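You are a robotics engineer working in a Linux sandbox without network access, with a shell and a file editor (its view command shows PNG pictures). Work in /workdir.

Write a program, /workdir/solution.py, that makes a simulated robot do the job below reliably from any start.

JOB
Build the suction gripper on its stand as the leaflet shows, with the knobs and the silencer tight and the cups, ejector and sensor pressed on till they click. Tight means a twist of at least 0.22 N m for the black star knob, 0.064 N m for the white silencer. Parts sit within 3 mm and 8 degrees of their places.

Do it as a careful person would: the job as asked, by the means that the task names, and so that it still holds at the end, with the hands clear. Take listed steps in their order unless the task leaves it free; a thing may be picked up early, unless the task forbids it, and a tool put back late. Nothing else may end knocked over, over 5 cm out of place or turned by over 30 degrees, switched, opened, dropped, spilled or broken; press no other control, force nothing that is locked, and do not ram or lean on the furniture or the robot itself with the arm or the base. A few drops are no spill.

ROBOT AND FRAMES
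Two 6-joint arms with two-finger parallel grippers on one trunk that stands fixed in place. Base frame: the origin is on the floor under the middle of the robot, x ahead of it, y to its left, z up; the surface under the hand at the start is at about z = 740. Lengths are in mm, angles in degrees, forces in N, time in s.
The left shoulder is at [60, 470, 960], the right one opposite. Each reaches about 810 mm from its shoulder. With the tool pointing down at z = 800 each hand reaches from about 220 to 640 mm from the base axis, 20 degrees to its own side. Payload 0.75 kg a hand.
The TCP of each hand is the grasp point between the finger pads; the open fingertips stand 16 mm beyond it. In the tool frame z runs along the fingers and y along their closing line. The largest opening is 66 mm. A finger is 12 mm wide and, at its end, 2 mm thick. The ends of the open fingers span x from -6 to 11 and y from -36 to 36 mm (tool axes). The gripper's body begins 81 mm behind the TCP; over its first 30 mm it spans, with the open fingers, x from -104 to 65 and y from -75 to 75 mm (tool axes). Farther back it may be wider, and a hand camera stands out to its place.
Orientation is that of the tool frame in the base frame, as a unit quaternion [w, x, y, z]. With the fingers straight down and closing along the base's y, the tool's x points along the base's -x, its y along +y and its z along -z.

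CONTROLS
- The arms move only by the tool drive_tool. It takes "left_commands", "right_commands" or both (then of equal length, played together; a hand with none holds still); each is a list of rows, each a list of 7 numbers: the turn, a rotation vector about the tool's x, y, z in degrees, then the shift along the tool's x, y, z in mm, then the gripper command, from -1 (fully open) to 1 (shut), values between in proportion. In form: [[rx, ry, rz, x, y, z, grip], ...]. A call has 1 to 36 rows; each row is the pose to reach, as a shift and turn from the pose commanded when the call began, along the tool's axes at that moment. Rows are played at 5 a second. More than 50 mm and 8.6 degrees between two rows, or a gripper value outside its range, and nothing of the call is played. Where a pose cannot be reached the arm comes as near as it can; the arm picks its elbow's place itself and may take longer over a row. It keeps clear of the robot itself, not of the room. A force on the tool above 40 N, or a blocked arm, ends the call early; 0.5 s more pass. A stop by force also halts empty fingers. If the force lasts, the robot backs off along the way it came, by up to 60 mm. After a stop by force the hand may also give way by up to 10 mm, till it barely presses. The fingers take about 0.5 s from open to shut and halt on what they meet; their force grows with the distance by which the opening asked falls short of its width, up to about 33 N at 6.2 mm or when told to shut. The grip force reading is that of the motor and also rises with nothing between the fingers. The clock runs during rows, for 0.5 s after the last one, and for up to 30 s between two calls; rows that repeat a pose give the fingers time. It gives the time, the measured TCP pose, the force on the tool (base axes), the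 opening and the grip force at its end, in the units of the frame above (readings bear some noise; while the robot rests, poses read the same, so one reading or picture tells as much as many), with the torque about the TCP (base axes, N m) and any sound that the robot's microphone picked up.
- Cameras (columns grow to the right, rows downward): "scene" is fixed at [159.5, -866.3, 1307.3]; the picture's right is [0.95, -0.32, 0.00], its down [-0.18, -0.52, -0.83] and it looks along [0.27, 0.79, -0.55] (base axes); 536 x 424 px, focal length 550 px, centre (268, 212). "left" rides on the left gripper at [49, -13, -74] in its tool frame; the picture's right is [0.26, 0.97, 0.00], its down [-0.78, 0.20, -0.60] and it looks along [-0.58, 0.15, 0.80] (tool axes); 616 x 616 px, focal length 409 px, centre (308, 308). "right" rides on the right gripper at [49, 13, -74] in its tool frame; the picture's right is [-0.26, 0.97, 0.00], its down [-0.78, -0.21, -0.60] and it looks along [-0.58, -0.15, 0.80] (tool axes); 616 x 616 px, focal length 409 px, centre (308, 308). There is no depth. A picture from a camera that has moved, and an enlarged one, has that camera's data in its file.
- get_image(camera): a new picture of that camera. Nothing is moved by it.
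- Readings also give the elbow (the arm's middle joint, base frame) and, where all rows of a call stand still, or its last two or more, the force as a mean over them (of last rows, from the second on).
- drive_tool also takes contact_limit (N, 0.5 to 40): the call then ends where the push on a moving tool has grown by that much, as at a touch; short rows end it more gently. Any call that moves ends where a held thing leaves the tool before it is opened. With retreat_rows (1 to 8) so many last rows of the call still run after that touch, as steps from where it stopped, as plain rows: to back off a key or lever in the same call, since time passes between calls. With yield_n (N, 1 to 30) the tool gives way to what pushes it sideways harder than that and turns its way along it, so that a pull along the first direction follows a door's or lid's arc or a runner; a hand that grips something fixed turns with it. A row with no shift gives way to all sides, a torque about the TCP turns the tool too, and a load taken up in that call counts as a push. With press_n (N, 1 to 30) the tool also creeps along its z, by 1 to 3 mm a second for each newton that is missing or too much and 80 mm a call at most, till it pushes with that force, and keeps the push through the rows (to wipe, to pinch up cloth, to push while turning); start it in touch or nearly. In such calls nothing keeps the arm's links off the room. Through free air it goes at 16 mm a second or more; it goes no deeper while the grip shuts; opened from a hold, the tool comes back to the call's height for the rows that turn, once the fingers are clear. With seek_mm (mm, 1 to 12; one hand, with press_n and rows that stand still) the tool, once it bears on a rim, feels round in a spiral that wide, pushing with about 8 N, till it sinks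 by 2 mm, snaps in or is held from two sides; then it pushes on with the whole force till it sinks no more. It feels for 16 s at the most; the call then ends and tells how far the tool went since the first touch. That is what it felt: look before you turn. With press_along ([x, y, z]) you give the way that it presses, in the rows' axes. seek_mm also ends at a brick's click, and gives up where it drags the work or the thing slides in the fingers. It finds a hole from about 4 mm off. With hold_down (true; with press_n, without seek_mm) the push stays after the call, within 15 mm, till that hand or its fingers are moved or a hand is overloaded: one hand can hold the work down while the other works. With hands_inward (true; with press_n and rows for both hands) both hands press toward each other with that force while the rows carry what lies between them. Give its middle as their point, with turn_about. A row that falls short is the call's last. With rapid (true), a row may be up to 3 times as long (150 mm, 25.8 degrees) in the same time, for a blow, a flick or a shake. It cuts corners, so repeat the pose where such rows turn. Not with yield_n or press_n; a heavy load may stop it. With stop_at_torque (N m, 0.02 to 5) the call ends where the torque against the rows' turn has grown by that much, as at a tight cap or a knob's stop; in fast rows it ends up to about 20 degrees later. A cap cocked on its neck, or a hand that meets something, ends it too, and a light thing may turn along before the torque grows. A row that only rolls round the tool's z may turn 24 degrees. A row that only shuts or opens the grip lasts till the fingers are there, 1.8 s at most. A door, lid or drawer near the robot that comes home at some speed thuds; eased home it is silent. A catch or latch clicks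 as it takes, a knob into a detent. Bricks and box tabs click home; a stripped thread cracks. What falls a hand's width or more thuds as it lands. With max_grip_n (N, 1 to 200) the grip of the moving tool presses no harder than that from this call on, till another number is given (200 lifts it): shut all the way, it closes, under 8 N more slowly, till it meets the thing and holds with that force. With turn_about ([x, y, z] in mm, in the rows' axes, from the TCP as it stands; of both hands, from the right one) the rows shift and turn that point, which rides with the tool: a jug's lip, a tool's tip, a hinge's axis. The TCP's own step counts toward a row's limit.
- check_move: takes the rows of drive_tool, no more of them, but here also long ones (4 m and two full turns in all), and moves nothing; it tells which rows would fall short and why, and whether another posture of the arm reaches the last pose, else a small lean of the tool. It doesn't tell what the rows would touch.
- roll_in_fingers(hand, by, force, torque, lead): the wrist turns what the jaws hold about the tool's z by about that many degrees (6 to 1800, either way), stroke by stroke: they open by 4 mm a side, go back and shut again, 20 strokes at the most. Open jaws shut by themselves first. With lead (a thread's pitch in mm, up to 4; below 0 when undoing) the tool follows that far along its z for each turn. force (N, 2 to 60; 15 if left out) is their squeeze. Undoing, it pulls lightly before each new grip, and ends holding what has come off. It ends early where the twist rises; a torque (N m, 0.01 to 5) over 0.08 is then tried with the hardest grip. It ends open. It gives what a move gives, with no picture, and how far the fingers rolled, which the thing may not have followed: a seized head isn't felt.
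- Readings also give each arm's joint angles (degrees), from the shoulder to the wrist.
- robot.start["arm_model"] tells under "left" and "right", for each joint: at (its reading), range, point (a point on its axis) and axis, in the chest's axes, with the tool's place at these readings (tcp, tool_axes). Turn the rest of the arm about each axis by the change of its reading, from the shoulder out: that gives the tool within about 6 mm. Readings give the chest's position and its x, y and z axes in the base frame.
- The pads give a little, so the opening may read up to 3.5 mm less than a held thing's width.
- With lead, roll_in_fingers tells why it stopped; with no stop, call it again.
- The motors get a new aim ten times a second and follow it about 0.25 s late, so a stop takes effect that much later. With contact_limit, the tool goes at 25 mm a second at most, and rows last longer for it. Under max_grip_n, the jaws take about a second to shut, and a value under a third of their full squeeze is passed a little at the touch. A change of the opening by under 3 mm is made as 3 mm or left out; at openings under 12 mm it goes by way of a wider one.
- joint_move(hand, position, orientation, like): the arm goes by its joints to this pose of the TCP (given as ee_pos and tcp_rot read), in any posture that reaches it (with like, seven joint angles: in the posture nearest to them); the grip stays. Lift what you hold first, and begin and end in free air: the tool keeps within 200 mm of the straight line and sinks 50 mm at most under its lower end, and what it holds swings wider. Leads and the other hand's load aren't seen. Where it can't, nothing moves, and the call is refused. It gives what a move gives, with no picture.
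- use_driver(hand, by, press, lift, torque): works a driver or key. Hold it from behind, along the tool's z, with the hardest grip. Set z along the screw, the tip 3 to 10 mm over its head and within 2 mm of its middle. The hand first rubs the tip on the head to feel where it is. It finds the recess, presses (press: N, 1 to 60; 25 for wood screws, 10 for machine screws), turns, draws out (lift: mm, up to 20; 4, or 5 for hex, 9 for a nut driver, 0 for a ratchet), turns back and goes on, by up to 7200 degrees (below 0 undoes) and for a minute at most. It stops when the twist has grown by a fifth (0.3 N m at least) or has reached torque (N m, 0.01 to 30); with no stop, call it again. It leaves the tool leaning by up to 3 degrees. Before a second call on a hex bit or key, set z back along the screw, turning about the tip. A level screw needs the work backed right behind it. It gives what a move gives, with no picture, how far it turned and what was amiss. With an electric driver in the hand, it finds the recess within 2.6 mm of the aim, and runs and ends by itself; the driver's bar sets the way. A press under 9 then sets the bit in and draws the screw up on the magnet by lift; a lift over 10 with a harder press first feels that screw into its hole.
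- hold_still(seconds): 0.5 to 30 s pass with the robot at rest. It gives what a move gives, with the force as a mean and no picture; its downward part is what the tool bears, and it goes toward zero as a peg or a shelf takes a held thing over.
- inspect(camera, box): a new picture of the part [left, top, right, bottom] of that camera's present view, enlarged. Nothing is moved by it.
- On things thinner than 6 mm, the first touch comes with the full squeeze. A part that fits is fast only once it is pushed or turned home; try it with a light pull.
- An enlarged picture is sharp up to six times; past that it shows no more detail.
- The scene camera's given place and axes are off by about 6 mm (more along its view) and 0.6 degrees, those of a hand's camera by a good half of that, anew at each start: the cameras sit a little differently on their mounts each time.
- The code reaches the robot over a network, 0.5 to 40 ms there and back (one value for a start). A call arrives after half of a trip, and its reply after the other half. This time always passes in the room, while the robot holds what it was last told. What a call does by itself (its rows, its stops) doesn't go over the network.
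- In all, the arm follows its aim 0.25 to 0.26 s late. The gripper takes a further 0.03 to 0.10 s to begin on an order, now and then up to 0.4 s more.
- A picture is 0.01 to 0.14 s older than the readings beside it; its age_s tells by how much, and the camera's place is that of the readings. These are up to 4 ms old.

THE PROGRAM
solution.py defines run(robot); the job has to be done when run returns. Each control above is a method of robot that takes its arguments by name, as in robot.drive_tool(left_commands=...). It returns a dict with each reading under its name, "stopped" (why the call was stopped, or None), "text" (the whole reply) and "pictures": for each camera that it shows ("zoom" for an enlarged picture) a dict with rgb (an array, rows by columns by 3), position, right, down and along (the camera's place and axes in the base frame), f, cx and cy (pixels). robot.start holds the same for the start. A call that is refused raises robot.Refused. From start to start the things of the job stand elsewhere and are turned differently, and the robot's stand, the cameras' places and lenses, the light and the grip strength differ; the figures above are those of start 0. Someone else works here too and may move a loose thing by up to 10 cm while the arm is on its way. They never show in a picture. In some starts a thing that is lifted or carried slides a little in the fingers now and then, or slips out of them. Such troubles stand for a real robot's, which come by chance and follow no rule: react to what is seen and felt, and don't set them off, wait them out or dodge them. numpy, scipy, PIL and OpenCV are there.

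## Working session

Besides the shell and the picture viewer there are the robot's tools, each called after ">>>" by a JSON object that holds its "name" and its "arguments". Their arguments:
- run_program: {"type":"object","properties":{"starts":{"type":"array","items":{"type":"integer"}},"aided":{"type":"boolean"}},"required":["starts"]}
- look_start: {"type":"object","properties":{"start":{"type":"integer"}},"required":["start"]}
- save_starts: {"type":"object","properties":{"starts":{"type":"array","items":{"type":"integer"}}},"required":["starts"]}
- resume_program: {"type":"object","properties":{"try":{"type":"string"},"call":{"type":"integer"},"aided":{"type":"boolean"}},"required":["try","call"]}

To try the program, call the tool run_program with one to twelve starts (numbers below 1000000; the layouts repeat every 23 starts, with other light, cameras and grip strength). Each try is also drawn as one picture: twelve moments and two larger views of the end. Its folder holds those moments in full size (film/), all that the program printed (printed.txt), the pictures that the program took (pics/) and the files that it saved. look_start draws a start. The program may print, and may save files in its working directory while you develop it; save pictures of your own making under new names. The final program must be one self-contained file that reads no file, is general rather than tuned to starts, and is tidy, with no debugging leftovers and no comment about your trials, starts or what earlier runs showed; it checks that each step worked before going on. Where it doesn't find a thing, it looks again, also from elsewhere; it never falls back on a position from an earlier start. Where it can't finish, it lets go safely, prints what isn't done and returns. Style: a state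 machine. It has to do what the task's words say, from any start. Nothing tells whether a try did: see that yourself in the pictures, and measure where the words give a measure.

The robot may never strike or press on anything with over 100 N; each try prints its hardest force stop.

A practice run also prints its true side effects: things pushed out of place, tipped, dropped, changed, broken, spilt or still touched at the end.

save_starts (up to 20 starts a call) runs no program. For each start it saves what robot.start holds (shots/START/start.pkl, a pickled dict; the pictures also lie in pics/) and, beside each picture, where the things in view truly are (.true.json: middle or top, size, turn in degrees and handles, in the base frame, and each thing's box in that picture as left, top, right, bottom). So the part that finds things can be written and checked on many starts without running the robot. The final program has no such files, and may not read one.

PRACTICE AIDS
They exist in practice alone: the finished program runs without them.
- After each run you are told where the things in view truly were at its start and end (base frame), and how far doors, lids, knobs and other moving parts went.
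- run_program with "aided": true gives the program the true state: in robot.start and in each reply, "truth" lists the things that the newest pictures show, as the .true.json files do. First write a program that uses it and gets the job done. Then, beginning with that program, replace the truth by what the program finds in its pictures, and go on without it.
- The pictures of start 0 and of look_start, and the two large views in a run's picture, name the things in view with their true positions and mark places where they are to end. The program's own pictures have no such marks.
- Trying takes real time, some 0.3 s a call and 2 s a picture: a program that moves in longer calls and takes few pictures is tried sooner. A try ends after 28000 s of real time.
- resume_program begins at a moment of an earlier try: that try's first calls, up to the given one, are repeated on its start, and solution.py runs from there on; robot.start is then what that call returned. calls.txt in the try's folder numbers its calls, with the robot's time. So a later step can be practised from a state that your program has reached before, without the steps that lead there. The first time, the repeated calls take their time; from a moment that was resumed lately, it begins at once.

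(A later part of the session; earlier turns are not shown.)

```bash
cd /workdir && cat dev/p4_arm.py dev/p5_world.py
```

```text
# ---------------------------------------------------------------- moving an arm

OPEN = 66.0  # widest opening of the fingers
REACH = 596.0  # farthest that the wrist is sent from the shoulder
SLACK = np.array([0.3, 0.5, 0.55, 0.2, 0.25, 0.25])  # how far friction lets each joint trail its command


class Arm:
    """One arm with its fingers and its camera. Poses are true ones; joint angles are those that the motors read."""

    def __init__(self, robot, side):
        self.robot, self.side = robot, side
        self.chain = Chain(robot.start["arm_model"][side], np.round(robot.start["chest position"]))
        self.offsets = np.zeros(6)  # true joint angles minus read ones
        self.take(robot.start)
        self.given_mount = inv(self.chain.forward(self.joints)) @ View(robot.start["pictures"][side]).read
        self.mount = self.given_mount  # the camera in the tool frame
        self.gains = np.ones(3)
        self.command = self.joints
        self.sense = np.zeros(6)  # the way that each joint moved last
        self.opening = OPEN
        self.load = None  # the part in the fingers, placed in the tool frame

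    def take(self, reply):
        self.reply = reply
        w, x, y, z = reply[self.side + "_tcp_rot"]
        self.joints = self.chain.inverse(pose(reply[self.side + "_ee_pos"], Rotation.from_quat([x, y, z, w]).as_matrix()))
        read = np.array(reply[self.side + "_joint angles"])[JOINTS]
        if not abs(self.joints - read).max() < 1:
            self.joints = read
        self.width = reply[self.side + "_grip_width"]
        return reply

    def forward(self, joints):
        return self.chain.forward(joints + self.offsets)

    @property
    def tool(self):
        return self.forward(self.joints)

    def stretch(self, tools):
        """Distance from the shoulder to the wrist."""
        return norm(tools[..., :3, 3] + tools[..., :3, :3] @ self.chain.wrist - self.chain.shoulder, axis=-1)

    def solve(self, tools):
        """Joint angles for tool poses; NaN where the arm would come too near to one of its limits."""
        joints = self.chain.inverse(tools) - self.offsets
        free = np.all((joints > self.chain.limits[:, 0] + 3) & (joints < self.chain.limits[:, 1] - 3), axis=-1)
        free &= (joints[..., 4] > 8) & (joints[..., 2] < 165) & (abs(joints[..., 3]) < 110)
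        free &= (abs(joints[..., 5]) < 100) | (joints[..., 4] < 100)
        return np.where((free & (self.stretch(tools) < REACH))[..., None], joints, np.nan)

    def lag(self, joints):
        """How far the command has to lead each joint, against friction and the arm's weight."""
        leverage = max(0.0, norm((self.chain.links(joints)[1] - self.chain.shoulder)[:2]) - 300) / 275
        return self.sense * SLACK + leverage * np.array([0, 0.35 * self.sense[1] - 0.75, 0, 0, 0, 0])

    def recover_command(self, share=1.0):
        """Infers the command that the robot holds from where its joints have come to rest."""
        self.command = self.command + share * (self.joints + self.lag(self.joints) - self.command)

    def play(self, commands, **options):
        """Sends joint commands, one for each row, in as few calls as the rows allow."""
        commands = list(commands)
        while commands:
            origin, rows = inv(self.chain.forward(self.command)), []
            while commands and len(rows) < 36 and (not rows or norm(rows[-1][:3]) < 100):
                self.command = commands.pop(0)
                row = step_vector(origin @ self.chain.forward(self.command))
                rows.append([*map(float, row), 1 - 2 * self.opening / OPEN])
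            self.take(self.robot.drive_tool(**{self.side + "_commands": rows}, **options))
            if self.reply["stopped"]:
                self.recover_command()
                return False
        return True

    def between(self, start, end, speed):
        """Joint commands from start to end that begin and finish gently; speed is in mm a row."""
        tools = self.chain.forward(np.linspace(start, end, 9))
        steps = np.array([step_vector(inv(a) @ b) for a, b in zip(tools, tools[1:])])
        length = 8 * max(norm(steps[:, 3:], axis=1).max() / speed, norm(steps[:, :3], axis=1).max() / 6.5)
        shares = np.linspace(0, 1, int(1.5 * length) + 2)[1:, None]
        return list(start + (end - start) * shares ** 2 * (3 - 2 * shares))

    def follow(self, waypoints, speed=45.0, rest=0, trust=1.0, **options):
        """Moves through joint waypoints. trust is how much of the remaining error is put down to the command."""
        commands, last, command = [], self.joints, self.command
        for joints in waypoints:
            moving = abs(joints - last) > 0.3
            self.sense = np.where(moving, np.sign(joints - last), self.sense)
            commands += self.between(command, joints + self.lag(joints), speed)
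            last, command = joints, commands[-1]
        arrived = self.play(commands + [command] * rest, **options)
        if arrived:
            self.recover_command(trust * moving)
        return arrived

    def settle(self, target, direction, tolerance=0.9):
        """Comes to rest on the target, with every joint arriving the way it will go on along the direction."""
        goal, before = (self.chain.inverse(shift(*-back * direction) @ target) - self.offsets for back in (0, 3))
        motion = 6 * (goal - before)
        sense = np.where(motion < -0.1, -1.0, 1.0)
        wind = sense * np.maximum(abs(motion), 0.7)
        for attempt in range(6):
            self.sense = -sense
            commands = self.between(self.command, goal - wind + self.lag(goal), 30.0)
            self.sense = sense
            commands += commands[-1:] + [goal - wind * share + self.lag(goal) for share in (0.6, 0.3, 0.1, 0, 0)]
            if not self.play(commands):
                return False
            miss = self.tool[:3, 3] - target[:3, 3]
            self.recover_command(0.6 if attempt else 0.9)
            if norm(np.cross(miss, direction)) < tolerance * (1 + 0.1 * attempt) and abs(miss @ direction) < 3.5:
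                return True
        return norm(miss) < 4

    def advance(self, target, speed=6.0, **options):
        """Goes on in a straight line after settling; the joints that have nothing to do are relaxed."""
        start = self.tool
        change = step_vector(inv(start) @ target)
        shares = np.linspace(0, 1, int(norm(change[3:]) / speed) + 2)[1:]
        path = self.chain.inverse(np.array([start @ step(change * share) for share in shares])) - self.offsets
        path = path[np.isfinite(path[:, 0])]
        if not len(path):
            return False
        motion = path[-1] - self.joints
        self.sense = np.where(abs(motion) > 0.25, np.sign(motion), 0.0)
        commands = [joints + self.lag(joints) for joints in path]
        return self.play(commands + commands[-1:], **options)

    def set_opening(self, opening, **options):
        self.opening = float(np.clip(opening, 0, OPEN))
        self.play([self.command] * 2, **options)

    def picture(self):
        return HandView(self, self.robot.get_image(camera=self.side)["pictures"][self.side])


class HandView(View):
    """A picture of a hand's camera, with the state of the arm that took it."""

    def __init__(self, arm, picture):
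        super().__init__(picture, arm.gains)
        self.arm, self.width = arm, arm.width
        self.joints = arm.chain.inverse(self.read @ inv(arm.given_mount))
        if not abs(self.joints - arm.joints).max() < 3:
            self.joints = arm.joints
        self.fingers = finger_tips(self.width + 2) + finger_roots(self.width)

    @property
    def tool(self):
        return self.arm.forward(self.joints)

    @property
    def camera(self):
        return self.tool @ self.arm.mount

    def bodies(self, things=()):
        """The fingers and the given (solids, pose) things of the base frame, in the camera's frame."""
        to_camera = inv(self.camera)
        return [(self.fingers, inv(self.arm.mount))] + [(solids, to_camera @ place) for solids, place in things]

    def hidden(self, bodies, margin):
        """Mask of the pixels that lie on the bodies or within a margin of them."""
        grid = np.stack(np.meshgrid(*(np.arange(1.5, side, 4) for side in self.size)), axis=-1)
        mask = np.uint8(self.cast(bodies, grid.reshape(-1, 2)) >= 0).reshape(grid.shape[:2])
        mask = cv2.resize(mask, tuple(self.size), interpolation=cv2.INTER_NEAREST)
        return cv2.dilate(mask, cv2.getStructuringElement(cv2.MORPH_ELLIPSE, (2 * margin + 1,) * 2)) > 0

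    def pixels(self, points):
        return self.project(apply(inv(self.camera), points))

    def on_level(self, pixels, height):
        """Where the rays through the pixels meet a level plane."""
        camera = self.camera
        rays = self.rays(pixels) @ camera[:3, :3].T
        return camera[:3, 3] + rays * (height - camera[2, 3]) / np.minimum(rays[..., 2:], -1e-3)


# ---------------------------------------------------------------- what is where

CELL = 10.0  # the table is mapped in cells of this size
CELLS = np.stack(np.broadcast_arrays(np.arange(170, 800, CELL)[:, None], np.arange(-640, 690, CELL), TABLE), axis=-1)
TABLE_COLOUR = np.array([145.0, 152.0, 148.5])  # each camera is balanced to show the table like this


class Part:
    def __init__(self, kind, place):
        self.kind, self.place = kind, place

    @property
    def body(self):
        return SHAPES[self.kind], self.place

    @property
    def middle(self):
        return apply(self.place, (0, 0, HEIGHTS[self.kind] / 2))


class Obstacles:
    """Convex solids in the base frame, for clearance checks."""

    def __init__(self, bodies):
        corners = [apply(place, solid.corners) for solids, place in bodies for solid in solids]
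        self.low, self.high = (np.array([pick(c, 0) for c in corners]).reshape(-1, 3) for pick in (np.min, np.max))
        self.planes = [solid.planes @ inv(place) for solids, place in bodies for solid in solids]

    def clearance(self, points, enough):
        """The least distance of the points from the solids, if that is less than enough."""
        gap = enough
        overlap = (self.high > points.min(0) - gap) & (self.low < points.max(0) + gap)
        for index in np.flatnonzero(overlap.all(1)):
            near = points[points[:, 2] < self.high[index, 2] + gap]
            near = near[np.all((near > self.low[index] - gap) & (near < self.high[index] + gap), axis=1)]
            if len(near):
                gap = min(gap, (near @ self.planes[index][:, :3].T + self.planes[index][:, 3]).max(1).min())
        return gap


class World:
    """What is known of the stand, the leaflet, the table and the parts."""

    def __init__(self):
        self.stand = self.leaflet = None
        self.loose, self.fitted = [], {}
        self.sights = []  # pictures of the stand with their fits
        self.seen, self.table = np.zeros((2, *CELLS.shape[:2]), bool)

    def furniture(self):
        things = [(STAND, self.stand), (LEAFLET, self.leaflet)]
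        return [thing for thing in things if thing[1] is not None] + [part.body for part in self.fitted.values()]

    def obstacles(self, without=None):
        return Obstacles(self.furniture() + [part.body for part in self.loose if part is not without])

    def seat_pose(self, seat):
        return (self.fitted[seat.base].place if seat.base else self.stand) @ seat.place

    def observe(self, view):
        """Brings the map of the table and the list of loose parts up to date; gives the parts in the picture."""
        finder = Finder(view, self)
        shown, pixels = self.cells_in(view)
        dark = cv2.morphologyEx(np.uint8(finder.looks[..., 2] < -0.15), cv2.MORPH_OPEN, np.ones((45, 45)))
        self.seen |= shown & (view.sample(dark, pixels) == 0)
        self.table |= shown & (view.sample(np.uint8(finder.bare & finder.near & ~finder.plate), pixels) > 0)
        unconfirmed, found = list(self.loose), []
        for part in finder.search():
            alike = [old for old in unconfirmed if old.kind == part.kind]
            old = min(alike, key=lambda old: norm(old.middle - part.middle), default=None)
            if old is None or norm(old.middle - part.middle) > (60 if part.kind == "arm" else 16):
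                self.loose.append(part)
                old = part
            else:
                unconfirmed.remove(old)
                if part.doubt < max(1.2 * old.doubt, 330):
                    vars(old).update(vars(part))
            found.append(old)
        for old in unconfirmed:
            if finder.is_gone(old) or any(norm(old.middle - part.middle) < 12 and part.doubt < old.doubt for part in found):
                self.loose.remove(old)
        return found

    def calibrate(self):
        """Finds the stand's place and the arms' joint offsets that explain all pictures of the stand."""
        arms = list(dict.fromkeys(view.arm for view, _ in self.sights))
        noise = np.diag(np.square([0.12, 0.12, 0.12, 0.6, 0.6, 0.6]))
        weights = [np.linalg.inv(np.linalg.cholesky(np.linalg.inv(fit.information) + noise)) for _, fit in self.sights]
        first, beam = self.stand, shift(z=BEAM)

        def errors(values):
            self.stand = first @ pose((*values[:2], 0), turn(values[2] * EZ))
            for arm, offsets in zip(arms, values[3:].reshape(-1, 6)):
                arm.offsets = offsets
            misses = [weight @ step_vector(inv(view.camera @ fit.place @ beam) @ self.stand @ beam)
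                      for (view, fit), weight in zip(self.sights, weights)]
            return np.concatenate(misses + [values[:3] / 100, values[3:] / 3])

        start = np.concatenate([np.zeros(3)] + [arm.offsets for arm in arms])
        errors(least_squares(errors, start, loss="soft_l1", f_scale=2, xtol=1e-4).x)

    def find_leaflet(self, views):
        """Searches behind the stand for the outline of a sheet that is brighter and warmer than its surroundings."""
        width, rise = SHEET[0] / 2 * EY, unit(SHEET_RISE)
        shares = np.linspace(0.05, 0.95, 8)[:, None]
        rims = [(-width + 2 * shares * width, rise)] + [(side * width + shares * SHEET_RISE, -side * EY) for side in (1, -1)]
        inner, outer = (np.vstack([rim + side * 7 * inward for rim, inward in rims]) for side in (1, -1))
        feet = np.array([(x, y, 0) for x in np.arange(160, 400, 6.0) for y in np.arange(-180, 181, 6.0)])
        yaws = np.arange(-16, 17, 2.0)
        merit = np.zeros((len(yaws), len(feet)))
        for view in views:
            paper = cv2.GaussianBlur(view.looks @ np.float32([1.5, 0.5, 1]), (0, 0), 1.0)
            paper[view.hidden(view.bodies([(STAND, self.stand)]), 4)] = np.nan
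            paper[[0, -1]] = paper[:, [0, -1]] = np.nan
            for row, yaw in zip(merit, yaws):
                inside, outside = (view.sample(paper, view.pixels(apply(self.stand, feet[:, None] + apply(spin(z=yaw), rim))))
                                   for rim in (inner, outer))
                row += np.nansum(np.tanh((inside - outside) / 0.1), axis=1)
        best, foot = np.unravel_index(merit.argmax(), merit.shape)
        self.leaflet = self.stand @ pose(feet[foot], turn(yaws[best] * EZ))

    def off_plate(self, points):
        """How far points lie outside the edge of the stand's plate, seen from above."""
        return (abs(apply(inv(self.stand), points)[..., :2]) - (90, 180)).max(-1)

    def in_range(self, points, margin=0.0):
        """Whether points lie in the region round the stand that is searched for parts."""
        return np.all(abs(apply(inv(self.stand), points)[..., :2] - (110, 0)) < np.add((310, 650), margin), axis=-1)

    def wanted(self):
        """The cells where parts can lie in sight: not under the stand, nor behind the leaflet."""
        beside = (self.off_plate(CELLS) > 10) & self.in_range(CELLS, -15)
        on_leaflet = apply(inv(self.leaflet), CELLS)
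        behind = (on_leaflet[..., 0] > -15) & (abs(on_leaflet[..., 1]) < SHEET[0] / 2 + 15 + 0.4 * on_leaflet[..., 0])
        return beside & ~behind

    def cells_in(self, view):
        """Which cells of the table a picture shows well, and their pixels."""
        pixels = view.pixels(CELLS)
        sight = view.camera[:3, 3] - CELLS
        shown = view.inside(pixels, 16) & (norm(sight, axis=-1) < np.minimum(640, 1.7 * sight[..., 2]))
        hidden = view.hidden(view.bodies(), 16) | view.hidden(view.bodies(self.furniture()), 4)
        return shown & (view.sample(np.uint8(hidden), pixels) == 0), pixels

    def balance(self, views):
        """Sets one camera's colour gains by the table beside the stand."""
        beside = np.all(abs(apply(inv(self.stand), CELLS)[..., :2] - (40, 0)) < (160, 400), axis=-1)
        colours = []
        for view in views:
            shown, pixels = self.cells_in(view)
            colours.append(view.sample(view.rgb, pixels)[shown & beside])
        views[0].arm.gains = TABLE_COLOUR / np.median(np.vstack(colours), axis=0)
        for view in views:
            view.balance(view.arm.gains)


def find_mount(views):
    """The place of a hand's camera in the tool frame, from the open fingers that all its pictures share."""
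    view, shared = copy.copy(views[0]), np.percentile([each.rgb for each in views], 70, axis=0)
    guess, tips = inv(view.arm.given_mount), finger_tips(OPEN, "black")

    def refine(start, reaches):
        return Fit(view, tips, guess, [0.35, 0.35, 0.35, 4, 4, 4], [(finger_roots(OPEN), start)], reaches, start=start)

    view.rgb = np.clip(shared, *np.outer((0.45, 0.7), np.median(shared, axis=(0, 1))))
    view.balance(view.arm.gains)
    fits = [refine(refine(shift(*move) @ guess, (24, 14, 8)).place, (4, 2)) for move in itertools.product((-7, 0, 7), repeat=3)]
    view.rgb = shared
    view.balance(view.arm.gains)
    return inv(refine(max(fits, key=lambda fit: fit.support - 0.2 * fit.error).place, (3, 2, 2)).place)


def find_stand(view):
    """Searches a picture for the black ring and frame on the beam and fits the whole stand there."""
    size, half = 1.5, 50
    grid = np.stack(np.broadcast_arrays(np.arange(150, 700, size), np.arange(-480, 480, size)[:, None], TABLE + BEAM + 4), -1)
    light = view.sample(view.light, view.pixels(grid))
    around = cv2.morphologyEx(light, cv2.MORPH_CLOSE, np.ones((11, 11)))
    lines = cv2.GaussianBlur((around - light) / (around + 30), (0, 0), 1.5)
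    window = (2 * half + 1,) * 2
    level = np.sqrt(np.maximum(cv2.blur(lines ** 2, window) - cv2.blur(lines, window) ** 2, 0) + 4e-4)[half:-half, half:-half]
    marks = [(x, FRAME_Y + y, 0) for x, y in ((13, 30), (-13, 30), (-13, -30), (13, -30))] + [(0, RING_Y, 0)]
    found = []
    for yaw in range(0, 360, 5):
        *frame, ring = np.int32(np.round(apply(spin(z=yaw), marks)[:, :2] / size + half))
        pattern = cv2.circle(cv2.polylines(np.zeros(window, np.float32), [np.array(frame)], True, 1.0, 2), tuple(ring), 8, 1.0, 3)
        pattern = cv2.GaussianBlur(pattern, (0, 0), 1.5)
        _, score, _, (column, row) = cv2.minMaxLoc(cv2.matchTemplate(lines, pattern, cv2.TM_CCOEFF) / level / pattern.std())
        found.append((score, yaw, *grid[row + half, column + half, :2]))
    _, yaw, x, y = max(found)
    guess = inv(view.camera) @ pose((x, y, TABLE), turn(yaw * EZ))
    fit = Fit(view, STAND, guess, [5, 5, 5, 5, 5, 20], view.bodies(), (12, 9, 6, 4, 3, 2), shift(z=BEAM))
    return fit if fit.support > 0.6 and fit.count > 120 else None
```

```bash
cd /workdir && cat dev/p6_find.py dev/p7_travel.py
```

```text
# ---------------------------------------------------------------- finding the loose parts

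# The materials that give the parts away, in the order of the search, with the least area of a patch in mm^2.
CLUES = {"red": (600, ["arm"]), "blue": (200, ["cup"]), "grey": (300, ["ejector"]), "black": (60, ["knob", "silencer"]),
         "brass": (40, ["sensor", "collar"]), "green": (50, ["spring"])}
LYING = ("sensor", "silencer", "ejector")  # these are more likely to lie than to stand


def background(view, mask):
    """The look of a plain surface that fills most of a mask, spread smoothly over the picture."""
    small, mask = (cv2.resize(np.float32(image), None, fx=1 / 8, fy=1 / 8, interpolation=cv2.INTER_AREA)
                   for image in (view.looks, mask))
    ground = np.median(small[mask >= min(0.99, mask.max())], axis=0)
    for width, tolerance in ((10, (0.06, 0.07, 0.12)), (6, (0.025, 0.03, 0.05))):
        weight = np.float32((mask > 0.99) & np.all(abs(small - ground) < tolerance, axis=-1))[..., None]
        total = cv2.GaussianBlur(small * weight, (0, 0), width) + 1e-3 * ground
        ground = total / (cv2.GaussianBlur(weight, (0, 0), width)[..., None] + 1e-3)
    return cv2.resize(ground, tuple(view.size))


def material_scores(looks):
    """For each material, how much each pixel looks like it (1) or not (-1), given its difference from the ground."""
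    def ramp(values, low, high):
        return np.clip(2 * (values - low) / (high - low) - 1, -1, 1)

    red, yellow, light = cv2.split(looks)
    plain = ramp(np.hypot(red, yellow), 0.26, 0.16)
    rules = {
        "red": [ramp(red - yellow, 0.05, 0.35), ramp(red, 0.25, 0.55)],
        "blue": [ramp(yellow, -0.3, -0.55), ramp(red, -0.1, -0.25)],
        "navy": [ramp(yellow, -0.08, -0.25), ramp(red, -0.35, -0.2)],
        "green": [ramp(red, -0.02, -0.11), ramp(yellow, -0.12, -0.02)],
        "brass": [ramp(yellow, 0.14, 0.32), ramp(yellow - red, -0.1, 0.1), ramp(red, -0.05, 0.05)],
        "black": [ramp(light, -0.1, -0.2), plain],
        "white": [ramp(red + 0.6 * light, 0.0, 0.04), plain],
        "steel": [ramp(red + 0.3 * yellow + 0.15 * abs(light), 0.012, 0.04), plain, ramp(light, -0.4, -0.3)],
        "grey": [ramp(0.4 * np.minimum(red, 0.03) - yellow, 0.02, 0.06), plain, ramp(light, -0.3, -0.2)],
    }
    scores = {material: np.minimum.reduce(terms) for material, terms in rules.items()}
    glare = np.minimum.reduce([ramp(light, 0.03, 0.07), ramp(yellow + red, 0.04, 0.1), np.full_like(light, 0.6)])
    shade = np.minimum.reduce([ramp(light, -0.04, -0.1), ramp(red - yellow, 0.0, 0.03), plain, np.full_like(light, 0.3)])
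    return dict(scores, yellow=scores["brass"], brass=np.maximum(scores["brass"], glare),
                unknown=np.maximum(scores["brass"], 0.5),
                grey=np.maximum(scores["grey"], shade),
                green=cv2.morphologyEx(scores["green"], cv2.MORPH_CLOSE, np.ones((7, 7))))


def level_frame(part):
    """A level frame at a part's middle, given in the part."""
    return inv(part.place) @ pose(part.middle)


class Finder:
    """Searches a hand's picture for the parts that rest on the table or on the stand's plate."""

    def __init__(self, view, world):
        self.view, self.world = view, world
        load = [] if view.arm.load is None else [(SHAPES[view.arm.load.kind], view.tool @ view.arm.load.place)]
        self.things = view.bodies(world.furniture() + load)
        fingers, (_, stand), *rest = self.things
        self.free = ~view.hidden([fingers, (STAND[1:], stand), *rest], 3)
        self.plate = view.hidden([(STAND[:1], stand)], 0)
        grid = np.stack(np.meshgrid(*map(np.arange, view.size)), axis=-1)
        self.near = world.in_range(view.on_level(grid, TABLE + 10), 15)
        self.looks = view.looks - background(view, self.free & self.near & ~self.plate)
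        self.looks[self.plate] = (view.looks - background(view, self.free & self.plate))[self.plate]
        self.bare = np.all(abs(self.looks) < (0.03, 0.04, 0.13), axis=-1) & self.free
        self.scores = {material: score * self.free for material, score in material_scores(self.looks).items()}

    def compare(self, kind, places, reach):
        """Shifts each candidate place to where the picture shows its materials best; gives the best of them all."""
        view, solids = self.view, SHAPES[kind]
        materials = list(dict.fromkeys(solid.material for solid in solids))
        middles = np.array([apply(place, (0, 0, HEIGHTS[kind] / 2)) for place in places])
        to_camera = inv(view.camera)
        centre, depth = view.pixels(middles.mean(0)), apply(to_camera, middles.mean(0))[2]
        zoom = min(1.0, (0.5 if kind == "arm" else 1.0) * depth / view.f)
        outlines = [[(view.project(apply(to_camera @ place, solid.corners)) - centre) * zoom for solid in solids]
                    for place in places]
        half = int(min(200, max(abs(points).max() for outline in outlines for points in outline))) + 2
        border = int(reach * view.f / depth * zoom) + 1
        warp, size = np.c_[np.eye(2) * zoom, half + border - centre * zoom], (2 * (half + border) + 1,) * 2
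        scores = cv2.warpAffine(cv2.merge([self.scores[material] for material in materials]), warp, size)
        best = (-np.inf,)
        for place, middle, outline in zip(places, middles, outlines):
            sketch = np.zeros((2 * half + 1, 2 * half + 1, len(materials)), np.float32)
            centres = np.array([apply(place, solid.corners.mean(0)) for solid in solids])
            for index in np.argsort(centres[:, 2] - 0.1 * apply(to_camera, centres)[:, 2]):
                colour = [float(material == solids[index].material) for material in materials]
                cv2.fillConvexPoly(sketch, cv2.convexHull(np.int32((outline[index] + half) * 16)), colour, shift=4)
            _, merit, _, corner = cv2.minMaxLoc(cv2.matchTemplate(scores, sketch, cv2.TM_CCORR))
            if merit > best[0]:
                best = merit, sketch.sum(2), corner, place, middle
        merit, sketch, (left, top), place, middle = best
        free = cv2.warpAffine(np.float32(self.free), warp, size)[top:top + len(sketch), left:left + len(sketch)]
        moved = view.on_level(view.pixels(middle) + (np.array([left, top]) - border) / zoom, middle[2])
        part, shown = Part(kind, shift(*moved - middle) @ place), (free * sketch).sum()
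        part.merit, part.match, part.shown = merit / zoom ** 2, merit / max(shown, 1.0), shown / max(sketch.sum(), 1.0)
        return part

    def explain(self, kind, clue, pixel):
        """The resting pose of a kind of part that best explains a patch of its telling material."""
        marks = [solid.corners.mean(0) for solid in SHAPES[kind] if solid.material.replace("yellow", "brass") == clue]
        floors = [TABLE] + [TABLE + PLATE] * bool(self.world.off_plate(self.view.on_level(pixel, TABLE + PLATE + 6)) < 0)
        options = []
        for floor, (index, rest) in itertools.product(floors, enumerate(RESTS[kind])):
            period = PERIODS.get(kind, 1) if abs(rest[2, 2]) > 0.9 else 180 if kind in REVERSIBLE else 360
            places = []
            for yaw in range(0, period, 6 if kind == "arm" else 15):
                mark = apply(spin(z=yaw) @ rest, np.mean(marks, axis=0))
                places.append(shift(*self.view.on_level(pixel, floor + mark[2]) - mark) @ spin(z=yaw) @ rest)
            part = self.compare(kind, places, 50 if kind == "arm" else 10)
            if (self.world.off_plate(part.middle) < 0) == (floor > TABLE) and self.world.in_range(part.middle):
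                part.rest = index
                options.append(part)
        return options

    def refine(self, part):
        """Fits a part's outline to the edges in the picture, and rates how well they bear it out."""
        view = self.view
        rocking = 6.0 if part.rest and part.kind in ("arm", "knob", "cup") else 0.4
        guess = inv(view.camera) @ part.place
        reach = np.clip(2.5 * view.f / guess[2, 3], 4, 12) * (2 if part.kind == "arm" else 1)
        fit = Fit(view, SHAPES[part.kind], guess, [rocking, rocking, 10, 6, 6, 1.5], self.things,
                  (reach, reach * 0.6, 3, 2), level_frame(part), spacing=3.0)
        part.place, part.support = view.camera @ fit.place, fit.support
        sight = view.camera[:3, 3] - part.middle
        part.doubt = norm(sight) ** 2 / sight[2] / (part.shown * max(fit.support, 0.1))
        return fit.support - 0.3 * min(fit.error, 2)

    def identify(self, clue, pixel):
        """The part that a patch of a telling material belongs to, if any."""
        options = [part for kind in CLUES[clue][1] for part in self.explain(kind, clue, pixel)]
        most = max([part.merit for part in options], default=0)
        rated = []
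        for part in options:
            usual = part.rest == (part.kind in LYING)
            whole = part.shown > (0.45 if usual and part.kind == "arm" else 0.7 if usual else 0.85)
            if part.merit > (0.4 if usual else 0.6) * most and part.match > 0.2:
                rating = self.refine(part) + 0.6 * part.merit / most + usual * min(part.doubt, 600) / 1500
                rated.append((rating, len(rated), part if whole and part.support > 0.45 else None))
        return max(rated)[2] if rated else None

    def is_gone(self, part):
        """Whether the picture shows the bare ground where a part was."""
        sight = self.view.camera[:3, 3] - part.middle
        if norm(sight) > min(640, 1.8 * sight[2]) or not self.view.inside(self.view.pixels(part.middle), 10):
            return False
        covered = self.view.hidden(self.view.bodies([part.body])[1:], 0)
        empty = self.bare & (abs(self.looks[..., 2]) < 0.06)
        return empty[covered].sum() > 0.8 * max(covered.sum(), 1) and self.compare(part.kind, [part.place], 7).match < 0

    def search(self):
        view, found, taken = self.view, [], np.zeros_like(self.free)
        for clue, (least, _) in CLUES.items():
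            patches = cv2.morphologyEx(np.uint8((self.scores[clue] > 0.35) & self.near), cv2.MORPH_CLOSE, np.ones((5, 5)))
            for _ in range(2):
                _, labels, stats, centres = cv2.connectedComponentsWithStats(patches & ~taken)
                for label in 1 + np.argsort(-stats[1:, 4])[:12]:
                    sight = view.camera[:3, 3] - view.on_level(centres[label], TABLE + 10)
                    area = stats[label, 4] * (norm(sight) / view.f) ** 2
                    plausible = norm(sight) < min(700, 1.9 * sight[2]) and least < area < 3000 + 20 * least
                    part = self.identify(clue, centres[label]) if plausible else None
                    if part:
                        covered = view.hidden(view.bodies([part.body])[1:], 3)
                        around = (cv2.dilate(np.uint8(covered), np.ones((21, 21))) > covered) & self.free & ~taken
                    if part and self.bare[around].sum() > 0.45 * around.sum():
                        found.append(part)
                        taken |= covered
                        for score in self.scores.values():
                            score[covered] = np.minimum(score[covered], 0)
                    else:
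                        patches[labels == label] = 0
        return found


# ---------------------------------------------------------------- ways through free air

SIGHT = unit(np.array([-0.3, 0.0, 1.0]))  # a line of sight that the fingers leave free, in the tool frame


def facing(arm, point, lean=0.0, roll=0.0, sway=0.0):
    """Tool pose at a point: leaning away from the shoulder, swayed sideways and rolled about the fingers."""
    return tool_down(point, heading(point - arm.chain.shoulder)) @ spin(y=-lean) @ spin(x=sway) @ spin(z=roll)


def viewpoint(arm, point, distance, lean=0.0, roll=0.0, sway=0.0):
    """Tool pose from which the camera sees a point at a distance."""
    return facing(arm, point, lean, roll, sway) @ shift(*-arm.mount[:3, 3] - distance * SIGHT)


def carried_points(arm):
    """Points on the hand and on its load, in the tool frame."""
    points = hand_points(max(arm.width, arm.opening))
    return points if arm.load is None else np.vstack([points, apply(arm.load.place, SKINS[arm.load.kind])])


def room(obstacles, points, enough):
    """Clearance of points from the obstacles and from the table."""
    return obstacles.clearance(points, min(enough, points[:, 2].min() - TABLE))


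def lifted(arm, joints, height):
    """Joint angles for the tool raised to a height, and drawn in as far as the arm's reach asks."""
    tool = arm.forward(joints)
    tool[2, 3] = max(tool[2, 3], height)
    inward = unit((arm.chain.shoulder - tool[:3, 3]) * (1, 1, 0))
    options = arm.solve(np.array([shift(*inward * way) @ tool for way in range(0, 160, 8)]))
    options = options[np.isfinite(options[:, 0])]
    return options[0] if len(options) else joints


def route(arm, goal, obstacles):
    """The lowest way by joint waypoints that keeps clear of everything; failing that, the clearest."""
    points = carried_points(arm)
    ends = [room(obstacles, apply(arm.forward(joints), points), 18.0) for joints in (arm.joints, goal)]
    ways = []
    for height in (0, 120, 160, 200, 260, 330):
        waypoints = [arm.joints, lifted(arm, arm.joints, TABLE + height), lifted(arm, goal, TABLE + height), goal]
        waypoints = [b for a, b in zip(waypoints, waypoints[1:]) if abs(b - a).max() > 0.01] or [goal]
        tools = np.vstack([arm.forward(np.linspace(a, b, int(abs(b - a) @ [0.6, 0.5, 0.5, 0.25, 0.25, 0.13]) + 2))
                           for a, b in zip([arm.joints] + waypoints, waypoints)])
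        lack = 0.0
        for tool in tools:
            wanted = min(18.0, *(end - 1.5 + 0.2 * norm(tool[:3, 3] - other[:3, 3])
                                 for end, other in zip(ends, tools[[0, -1]])))
            lack = max(lack, wanted - room(obstacles, apply(tool, points), wanted))
        if lack <= 0:
            return waypoints
        ways.append((lack, -height, waypoints))
    return min(ways)[2]
```

```bash
cd /workdir && cat dev/p8_plan.py dev/p9_job.py; cat dev/dv.py dev/ld.py dev/mk.sh dev/e9.py dev/t19.py
```

```text
# ---------------------------------------------------------------- seats and grasps

class Seat:
    """Where one part belongs, in the frame of the stand or of the part on another seat."""

    def __init__(self, name, kind, base, place, entry):
        self.name, self.kind, self.base, self.place = name, kind, base, place
        self.entry = entry  # how high above the seat the part first meets what it goes onto


def leaflet_steps():
    """The seats in the order of the leaflet; within one step the order is free."""
    ends = {"left": STUD_Y, "right": -STUD_Y}
    steps = [[Seat(f"{end} cross arm", "arm", None, shift(0, y, BEAM), 25) for end, y in ends.items()],
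             [Seat(f"{end} star knob", "knob", None, shift(0, y, BEAM + BAR), 15) for end, y in ends.items()],
             [Seat("sensor", "sensor", None, shift(0, RING_Y, BEAM), 12),
              Seat("ejector", "ejector", None, shift(0, FRAME_Y, BEAM) @ spin(z=90), 5.5)],
             [Seat("silencer", "silencer", "ejector", shift(z=26), 9)]]
    height = BAR
    for kind in ("spring", "collar", "cup"):
        steps.append([Seat(f"{end} {pin} {kind}", kind, f"{end} cross arm", shift(x, 0, height), PIN_TOP - height)
                      for end in ends for pin, x in (("far", PIN_X), ("near", -PIN_X))])
        height += HEIGHTS[kind]
    return steps


STEPS = leaflet_steps()
SCREWED, PRESSED = ("knob", "silencer"), ("sensor", "ejector", "cup")

# Where each part can be pinched: point, heading of the hand, width, depths of the pinch, cost, extra cost at the seat.
PINCHES = {
    "arm": [((x, 0, 7), 0, 26, (4,), abs(x) / 25, 0) for x in (0, 25, -25)]
    + [((PIN_X, 0, 24), yaw, 8, (9,), 2, np.inf) for yaw in (90, -90)],
    "knob": [((0, 0, 20), 0, 34, (9, 5), 0, 0)],
    "sensor": [((0, 0, 31), 0, 18, (9, 4), 0, 0)],
    "ejector": [((0, 0, 18), 0, 22, (9,), 0, 0), ((0, 0, 16), 90, 56, (8, 5), 0.5, 1)],
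    "silencer": [((0, 0, 23), 0, 18, (9, 4), 0, 0)],
    "spring": [((0, 0, 15), 0, 13, (8, 4, 1.5), 0, 0)],
    "collar": [((0, 0, 8), 0, 16, (4.5, 2.5), 0, 0)],
    "cup": [((0, 0, 21.5), 0, 30, (9, 4), 0, 0)],
}
LEANS = np.array([0, 4, 8, 15, 22, 30, 38, 45, 52, 60, 75, 90, 110, 128, 135, 142, 160, 180])
# The lean of the hand against the part that costs as much at the seat as a third of a regrasp.
SEAT_LEANS = {"arm": 12, "knob": 3, "silencer": 3, "sensor": 15, "ejector": 15, "cup": 15, "spring": 20, "collar": 20}
REGRASP = 3.0  # cost of putting a part down and taking it anew
HOVER = 10.0  # a part waits this high above what it goes onto
HAND_HULL = hand_points(40)[ConvexHull(hand_points(40)).vertices]


class Grasp:
    """One way to hold a part: the tool's poses in the part's frame that the part's symmetry makes alike."""

    def __init__(self, kind, pinch, lean, depth):
        point, yaw, self.width, depths, cost, at_seat = pinch
        self.lean = lean
        self.pad = np.array([0.0 if kind in SCREWED and abs(lean) < 10 else 2.5, 0, TIP[2] - depth])
        tool = tool_down(point, yaw) @ spin(y=lean) @ shift(*-self.pad)
        self.tools = np.array([spin(z=angle) @ tool for angle in range(0, 360, PERIODS.get(kind, 15))])
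        self.cost = cost + 0.15 * (depths[0] - depth)
        self.seat_cost = at_seat + (lean / SEAT_LEANS[kind]) ** 2 if abs(lean) <= 45 else np.inf


class Move:
    """One pick and place: an arm, a grasp, the tool's poses in the part's frame at both ends, and the goal."""

    def __init__(self, arm, grasp, pick, opening, put, goal, seated, cost):
        self.arm, self.grasp, self.pick, self.opening = arm, grasp, pick, opening
        self.put, self.goal, self.seated, self.cost = put, goal, seated, cost


class Planner:
    """Finds the cheapest series of moves that takes a part to its seat, by way of free spots on the table if need be."""

    def __init__(self, world, arms, part, seat, unrest):
        self.world, self.arms, self.part, self.seat = world, arms, part, seat
        self.obstacles = world.obstacles(without=part)
        self.upright = part.place[2, 2] > 0.9
        leans = np.unique(np.r_[LEANS, -LEANS[:-1]])
        self.grasps = [Grasp(part.kind, pinch, lean, depth) for pinch in PINCHES[part.kind] for depth in pinch[3]
                       for lean in leans[abs(leans) <= (52 if self.upright else 180)]]
        self.unrest = unrest  # after failures, chance costs bring other grasps into play
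        self.random = np.random.default_rng(int(100 * unrest))

    def spots(self):
        """Poses in which the part can be put down on the bare table."""
        kind, places = self.part.kind, []
        radius = norm(SKINS[kind] - (0, 0, HEIGHTS[kind] / 2), axis=1).max() + 14
        table = cv2.morphologyEx(np.uint8(self.world.table), cv2.MORPH_CLOSE, np.ones((5, 5)))
        roomy = cv2.distanceTransform(np.pad(table, 1), cv2.DIST_L2, 3)[1:-1, 1:-1] * CELL > min(radius, 60) + 15
        for centre in CELLS[::4, ::5][roomy[::4, ::5]]:
            if min(norm((centre - arm.chain.shoulder)[:2]) for arm in self.arms) > 600:
                continue
            for rest in RESTS[kind][:1 if self.upright else 2]:
                period = PERIODS.get(kind, 1) if rest[2, 2] > 0.9 else 360
                for yaw in range(0, period, 30):
                    place = shift(*centre) @ spin(z=yaw) @ rest
                    if self.obstacles.clearance(apply(place, SKINS[kind][::3]), 16.0) >= 16:
                        places.append(place)
        return places

    def price(self, places, rise):
        """Costs by arm, place, grasp and tool pose, as far as reach and the table decide them."""
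        holds = np.array([grasp.tools for grasp in self.grasps])
        costs = np.full((len(self.arms), len(places), *holds.shape[:2]), np.inf, np.float32)
        if not len(places):
            return costs
        ups = np.array(places)[:, 2, :3]
        level, down = (np.einsum("pi,gvi->pgv", ups, holds[..., :3, axis]) for axis in (1, 2))
        index = np.nonzero((abs(level) < 0.2) & (down < -0.55))
        tools = np.array(places)[index[0]] @ holds[index[1:]]
        lowest = (tools[:, 2, :3] @ HAND_HULL.T).min(1) + tools[:, 2, 3]
        common = np.where(lowest > TABLE + 1.9, 1.5 * (1 + down[index]) + 30 * level[index] ** 2, np.inf)
        common += np.array([grasp.cost / 2 for grasp in self.grasps])[index[1]]
        for arm, row in zip(self.arms, costs):
            raised = shift(z=rise) @ tools
            joints, above = arm.solve(tools), arm.solve(raised)
            stretch = np.maximum(arm.stretch(tools), arm.stretch(raised))
            cost = common + 0.6 * (np.maximum(stretch - 520, 0) / 76) ** 2 + 0.4 * (joints[:, 5] / 180) ** 2
            cost += 0.3 * (joints[:, 3] / 60) ** 2 + np.maximum(25 - joints[:, 4], 0) / 20
            row[index] = np.nan_to_num(cost + 0 * above[:, 0], nan=np.inf, posinf=np.inf)
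        return costs

    def squeeze(self, tool, grasp, gaps):
        """The best opening of the fingers round the part, and what the nearness of other things costs there."""
        options = []
        for gap in gaps:
            opening = min(OPEN, grasp.width + 2 * gap)
            fingers = np.vstack([hand_points(width)[:-len(PALM)] for width in (opening, grasp.width)])
            free = min(self.obstacles.clearance(apply(tool, fingers), 6.0), self.obstacles.clearance(apply(tool, PALM), 14.0) - 8)
            options.append(((6 - free) ** 2 / 12 + 0.15 * (gaps[0] - gap) if free > 0.5 else np.inf, opening))
            if free >= 6:
                break
        return min(options)

    def solve(self, places, costs, sources, seats):
        """The first move of the cheapest series; clearances are checked only for the poses that come into question."""
        holds, best, openings = np.array([grasp.tools for grasp in self.grasps]), costs.min(-1), {}
        for _ in range(1200):
            to_go = np.full(len(places), np.inf, np.float32)
            to_go[sources:sources + seats] = 0
            for _ in range(4 if len(places) > sources + seats else 1):
                finish = (best + to_go[:, None]).min(1)
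                to_go = np.minimum(to_go, REGRASP + (best + finish[:, None]).min((0, 2)))
            place, series = int(to_go[:sources].argmin()), []
            total = to_go[place] - REGRASP
            if not np.isfinite(total):
                return None
            while to_go[place] > 0 and len(series) < 8:
                arm, grasp = np.unravel_index((best[:, place] + finish).argmin(), finish.shape)
                goal = int((best[arm, :, grasp] + to_go).argmin())
                series += [(arm, each, grasp, int(costs[arm, each, grasp].argmin())) for each in (place, goal)]
                place = goal
            unchecked = [key for key in dict.fromkeys(series) if key not in openings]
            if not unchecked:
                (arm, source, grasp, pick), (_, goal, _, put) = series[:2]
                return Move(self.arms[arm], self.grasps[grasp], inv(self.part.place) @ places[source] @ holds[grasp, pick],
                            openings[series[0]], holds[grasp, put], places[goal], goal < sources + seats, total)
            for key in unchecked:
                extra, openings[key] = self.squeeze(places[key[1]] @ holds[key[2:]], self.grasps[key[2]],
                                                    (4,) if sources <= key[1] < sources + seats else (7, 3.5))
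                costs[key] += extra
                best[key[:3]] = costs[key[:3]].min()
        return None

    def first_move(self):
        part, seat = self.part, self.seat
        sources = [part.place]
        if part.kind in REVERSIBLE and not self.upright:
            sources.append(part.place @ shift(z=HEIGHTS[part.kind]) @ spin(y=180))
        seats = [self.world.seat_pose(seat) @ spin(z=yaw) for yaw in ((0, 20, 40) if part.kind == "knob" else (0,))]
        picks, puts = self.price(sources, 28.0), self.price(seats, seat.entry + HOVER)
        puts += np.array([grasp.seat_cost for grasp in self.grasps])[:, None]
        picks += self.unrest * self.random.random(picks.shape)
        puts += self.unrest * self.random.random(puts.shape)
        costs = np.concatenate([picks, puts], axis=1)
        move = self.solve(sources + seats, costs, len(sources), len(seats))
        if move is None or move.cost > REGRASP + 1:
            spots = self.spots()
            costs = np.concatenate([costs, self.price(spots, 28.0)], axis=1)
            move = self.solve(sources + seats + spots, costs, len(sources), len(seats)) or move
        return move


# ---------------------------------------------------------------- the job

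class Job:
    def __init__(self, robot):
        self.robot, self.world = robot, World()
        self.arms = [Arm(robot, side) for side in ("left", "right")]
        self.active = None  # the arm that is out of its parking place

    # ---- moving

    def park(self, arm):
        place = arm.chain.shoulder + (230, 0, 120)
        arm.follow(route(arm, arm.solve(facing(arm, place)), self.world.obstacles()))
        self.active = None

    def go(self, arm, tool, speed=45.0):
        """Takes an arm to a tool pose through free air, once the other arm is out of the way."""
        goal = arm.solve(tool)
        if np.isnan(goal[0]):
            return False
        if self.active not in (None, arm):
            self.park(self.active)
        self.active = arm
        return arm.follow(route(arm, goal, self.world.obstacles()), speed)

    def view_from(self, arm, tools):
        """A picture from the first of the tool poses that is within reach and clear of everything."""
        obstacles, points = self.world.obstacles(), carried_points(arm)
        for tool in tools:
            if np.isfinite(arm.solve(tool)[0]) and room(obstacles, apply(tool, points), 25.0) >= 25:
                self.go(arm, tool)
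                return arm.picture()
        return None

    # ---- getting to know the table

    def locate_stand(self):
        world = self.world
        views = [HandView(arm, self.robot.start["pictures"][arm.side]) for arm in self.arms]
        for arm in sorted(self.arms, key=lambda arm: -abs(arm.tool[1, 3])):
            self.park(arm)
        places = [(arm, np.array([x, y * np.sign(arm.chain.shoulder[1]), TABLE]))
                  for x, y in ((420, 100), (420, 300), (330, 0), (520, 200)) for arm in self.arms]
        while views or places:
            if not views:
                arm, place = places.pop(0)
                views.append(self.view_from(arm, [viewpoint(arm, place, 430, lean) for lean in (0, 10, 20)]))
            view = views.pop(0)
            fit = view and find_stand(view)
            if fit:
                place = view.camera @ fit.place
                world.stand = pose((*place[:2, 3], TABLE), turn(heading(place[:3, 0]) * EZ))
                return "calibrate"
        return "give_up"

    def calibrate(self):
        world = self.world
        for arm in self.arms:
            for distance, lean, roll, sway in ((340, 0, 0, 0), (240, 0, 70, 0), (260, 0, 0, 22), (240, 20, 0, 0),
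                                               (260, 0, 0, -22), (240, 0, -70, 0), (280, -22, 0, 0)):
                beam = apply(world.stand, BEAM * EZ)
                view = self.view_from(arm, [viewpoint(arm, beam, distance + 4 * more, lean + more, roll, sway)
                                            for more in range(0, 50, 6)])
                fit = view and find_stand(view)
                if fit:
                    world.sights.append((view, fit))
                    world.calibrate()
            own = [view for view, _ in world.sights if view.arm is arm]
            if len(own) < 3:
                return "give_up"
            arm.mount = find_mount(own)
            world.calibrate()
            world.balance(own)
        views = [view for view, _ in world.sights]
        world.find_leaflet(views[::2])
        for view in views:
            world.observe(view)
        return "survey"

    def survey(self, done=lambda: False):
        """Looks at the table from above until every cell that can be shown has been seen."""
        world = self.world
        for arm in sorted(self.arms, key=lambda arm: arm is not self.active):
            side = np.sign(arm.chain.shoulder[1])
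            tools = [facing(arm, arm.chain.shoulder + (*turn(-side * angle * EZ)[:2, 0] * radius, 110), lean, roll)
                     for angle in range(0, 61, 12) for radius in (230, 330, 430, 520)
                     for lean in (-22, 0) for roll in (0, 60, -60)]
            tools = np.array([tool for tool in tools if np.isfinite(arm.solve(tool)[0]) and tool[0, 3] < 560])
            view = HandView(arm, self.robot.start["pictures"][arm.side])
            free = np.uint8(~view.hidden(view.bodies(), 22))
            shows = []
            for camera in tools @ arm.mount:
                pixels, sight = view.project(apply(inv(camera), CELLS)), camera[:3, 3] - CELLS
                near = norm(sight, axis=-1) < np.minimum(620, 1.6 * sight[..., 2])
                shows.append(near & view.inside(pixels, 22) & (view.sample(free, pixels) > 0))
            shows = np.array(shows) & (side * CELLS[..., 1] > -20) & world.wanted()
            while not done():
                gains = (shows & ~world.seen).sum((1, 2))
                if gains.max() < 12:
                    break
                best = gains.argmax()
                shows[best] = False
                view = self.view_from(arm, [tools[best]])
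                if view:
                    world.observe(view)
        return "choose"
import sys,pickle,json,glob,os
_D=os.path.dirname(os.path.abspath(__file__))
for _f in sorted(glob.glob(_D+'/p[0-9]_*.py')): exec(compile(open(_f).read(),_f,'exec'))
from PIL import Image
np.set_printoptions(precision=2,suppress=True,linewidth=170)
def draw(view,bodies,fit=None,scale=1,spacing=3.0):
    im=cv2.resize(view.rgb,None,fx=scale,fy=scale,interpolation=cv2.INTER_CUBIC)
    if fit is not None and hasattr(fit,'marks'):
        pts,_,_,good=fit.marks
    else:
        pts=view.outline(bodies,spacing)[0];good=np.ones(len(pts),bool)
    for u,g in zip(view.project(apply(bodies[0][1],pts)),good):
        cv2.circle(im,tuple(np.int32(((u+0.5)*scale-0.5)*16)),12,(0,255,0) if g else (255,0,255),-1,cv2.LINE_AA,4)
    return im
def wire(im,view,solids,place,col=(255,255,0),scale=1):
    for s in solids:
        c=apply(place,s.corners)
        if c[:,2].min()<5: continue
        h=cv2.convexHull(np.float32((view.project(c)+0.5)*scale-0.5))
        cv2.polylines(im,[np.int32(h*16)],True,col,1,cv2.LINE_AA,4)
    return im
def sheet(ims,out='/workdir/m.png',cols=3,scale=1.0,labels=None):
    H=max(i.shape[0] for i in ims);W=max(i.shape[1] for i in ims);rows=(len(ims)+cols-1)//cols
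    m=np.zeros((H*rows,W*cols,3),np.uint8)
    for k,i in enumerate(ims):
        y,x=k//cols*H,k%cols*W;m[y:y+i.shape[0],x:x+i.shape[1]]=i
        if labels: cv2.putText(m,str(labels[k]),(x+3,y+int(14/scale)),0,0.45/scale,(255,255,0),max(1,int(1/scale)),cv2.LINE_AA)
    if scale!=1: m=cv2.resize(m,None,fx=scale,fy=scale,interpolation=cv2.INTER_AREA)
    Image.fromarray(m).save(out)
def multifit(scene,P0,sig,views,reaches=(8,5,3,2,2),spacing=5.0,verbose=True):
    """scene(P,k)-> bodies for view k (first is fitted). P0 dict of arrays; sig dict of prior sigmas. keys ending in #k belong to view k"""
    keys=list(sig);P={k:np.array(v,float) for k,v in P0.items()}
    sizes=[P[k].size for k in keys];off=np.r_[0,np.cumsum(sizes)]
    x0=np.concatenate([P[k].ravel() for k in keys]);s=np.concatenate([np.broadcast_to(sig[k],P[k].shape).ravel() for k in keys])
    def un(x):
        Q=dict(P)
        for i,k in enumerate(keys): Q[k]=x[off[i]:off[i+1]].reshape(P[k].shape)
        return Q
    owner=np.concatenate([np.full(n,int(k.split('#')[1]) if '#' in k else -1) for k,n in zip(keys,sizes)])
    x=x0.copy()
    def pix(Q,k,src):
        so,pl=scene(Q,k)[0]
        allc=np.vstack([t.corners for t in so]);o=np.r_[0,np.cumsum([len(t.corners) for t in so])][src[:,0].astype(int)]
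        X=allc[o+src[:,1].astype(int)]*(1-src[:,3:])+allc[o+src[:,2].astype(int)]*src[:,3:]
        return views[k].project(apply(pl,X))
    for reach in reaches:
        M=[]
        Q=un(x)
        for k,v in enumerate(views):
            b=scene(Q,k);pts,n,c=v.outline(b,spacing)
            if len(pts)<5: M.append(None);continue
            u=v.project(apply(b[0][1],pts));o,cl=v.edges(u,n,c,reach);M.append((v.sources.copy(),n,(u*n).sum(1)+o,cl))
        ks=[k for k in range(len(views)) if M[k] is not None]
        def res(x,only=None):
            Q=un(x);return {k:M[k][2]-(pix(Q,k,M[k][0])*M[k][1]).sum(1) for k in ks if only is None or only<0 or only==k}
        r0=res(x);J={k:np.zeros((len(r0[k]),len(x))) for k in ks}
        for i in range(len(x)):
            d=np.zeros(len(x));d[i]=1e-2
            for k,r in res(x+d,owner[i]).items(): J[k][:,i]=(r0[k]-r)/1e-2
        J=np.vstack([J[k] for k in ks]);r=np.concatenate([r0[k] for k in ks]);cl=np.concatenate([M[k][3] for k in ks]);dx=np.zeros(len(x))
        for sc in np.geomspace(max(reach/2,.6),max(reach/6,.6),8):
            m=r-J@dx;w=cl/(1+(m/sc)**2)**2/(1+sc**2)
            H=(J.T*w)@J+np.diag(1/s**2);dx=np.linalg.solve(H,J.T@(w*r)-(x-x0)/s**2)
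        x=x+dx;m=r-J@dx
        if verbose: print('reach',reach,'n',len(r),'good',np.mean((abs(m)<1.3)&(cl>.3)).round(2),'med',np.median(abs(m)).round(2))
    return un(x),un(np.sqrt(np.diag(np.linalg.inv(H))))
MOUNT={'left':pose((48.4,-13,-74),turn((-31.12,-24.0,72.5))),'right':pose((48.4,13,-73.8),turn((-25.63,-33.37,100.87)))}
from dv import *
from mock import Mock
KIND={'green spring':'spring','red cross arm':'arm','brass collar':'collar','blue suction cup':'cup','black star knob':'knob','grey vacuum ejector':'ejector','white silencer':'silencer','part sensor':'sensor'}
def load(folder):
    D=pickle.load(open(folder+'/log.pkl','rb'))
    class R: start=D['start']
    job=Job(R);w=job.world;w.stand,w.leaflet=D['stand'],D['leaflet'];views=[]
    for a in job.arms: a.offsets,a.mount,a.gains=D['arms'][a.side]
    for e in D['log']:
        a=job.arms[e['side']=='right'];a.joints,a.width=e['joints'],e['width'];v=HandView(a,e['pic']);v.truth=e['truth'];views.append(v)
    return job,views
#!/bin/bash
cd /workdir/dev; cat p[0-9]_*.py $1 > ../solution.py

import pickle,time
def run(robot):
    LOG=[];g=robot.get_image;last={}
    def get_image(camera):
        r=g(camera=camera);last['r']=r;return r
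    class R:
        def __getattr__(s,k): return get_image if k=='get_image' else getattr(robot,k)
    job=Job(R());pic0=Arm.picture
    def picture(arm):
        v=pic0(arm);r=last['r'];LOG.append(dict(side=arm.side,pic=r['pictures'][arm.side],truth=r.get('truth'),joints=arm.joints,width=arm.width));return v
    Arm.picture=picture
    for f in (job.locate_stand,job.calibrate,job.survey):
        t=time.process_time();s=f();print(s,len(LOG),round(time.process_time()-t,1))
        if s=='give_up':break
    w=job.world
    print(step_vector(w.stand).round(1),step_vector(inv(w.stand)@w.leaflet).round(),[len([1 for v,_ in w.sights if v.arm is a]) for a in job.arms],(w.wanted()&~w.seen).sum())
    pickle.dump(dict(log=LOG,start=robot.start,stand=w.stand,leaflet=w.leaflet,arms={a.side:(a.offsets,a.mount,a.gains) for a in job.arms}),open('log.pkl','wb'))
from ld import *
import time,collections
for f in sorted(glob.glob('runs/01[56]_start*'))[int(sys.argv[1])::int(sys.argv[2])]:
    job,V=load(f);w=job.world;w.loose,w.table=pickle.load(open(f+'/parts.pkl','rb'));print(f,w.stand[:2,3]);out=[];T=time.time()
    for seats in STEPS:
        for seat in seats:
            cands=sorted([p for p in w.loose if p.kind==seat.kind],key=lambda p:norm(p.middle-w.seat_pose(seat)[:3,3]));p=cands[0];txt=seat.kind+':'
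            for leg in range(5):
                t=time.time();m=Planner(w,job.arms,p,seat,0).first_move()
                if m is None: txt+=' NONE';break
                txt+=f' [{m.arm.side[0]} l{m.grasp.lean} w{m.grasp.width}/{m.opening:.0f} d{15.5-m.grasp.pad[2]:.0f} c{m.cost:.1f}'+(f' t{time.time()-t:.0f}' if time.time()-t>2 else '')+']'
                p.place=m.goal
                if m.seated: break
            w.loose.remove(p);p.place=w.seat_pose(seat);w.fitted[seat.name]=p
            if leg or not m or m.cost>1.5 or abs(m.grasp.lean)>8: out.append(txt)
    print('   '+'\n   '.join(out),round(time.time()-T))
```

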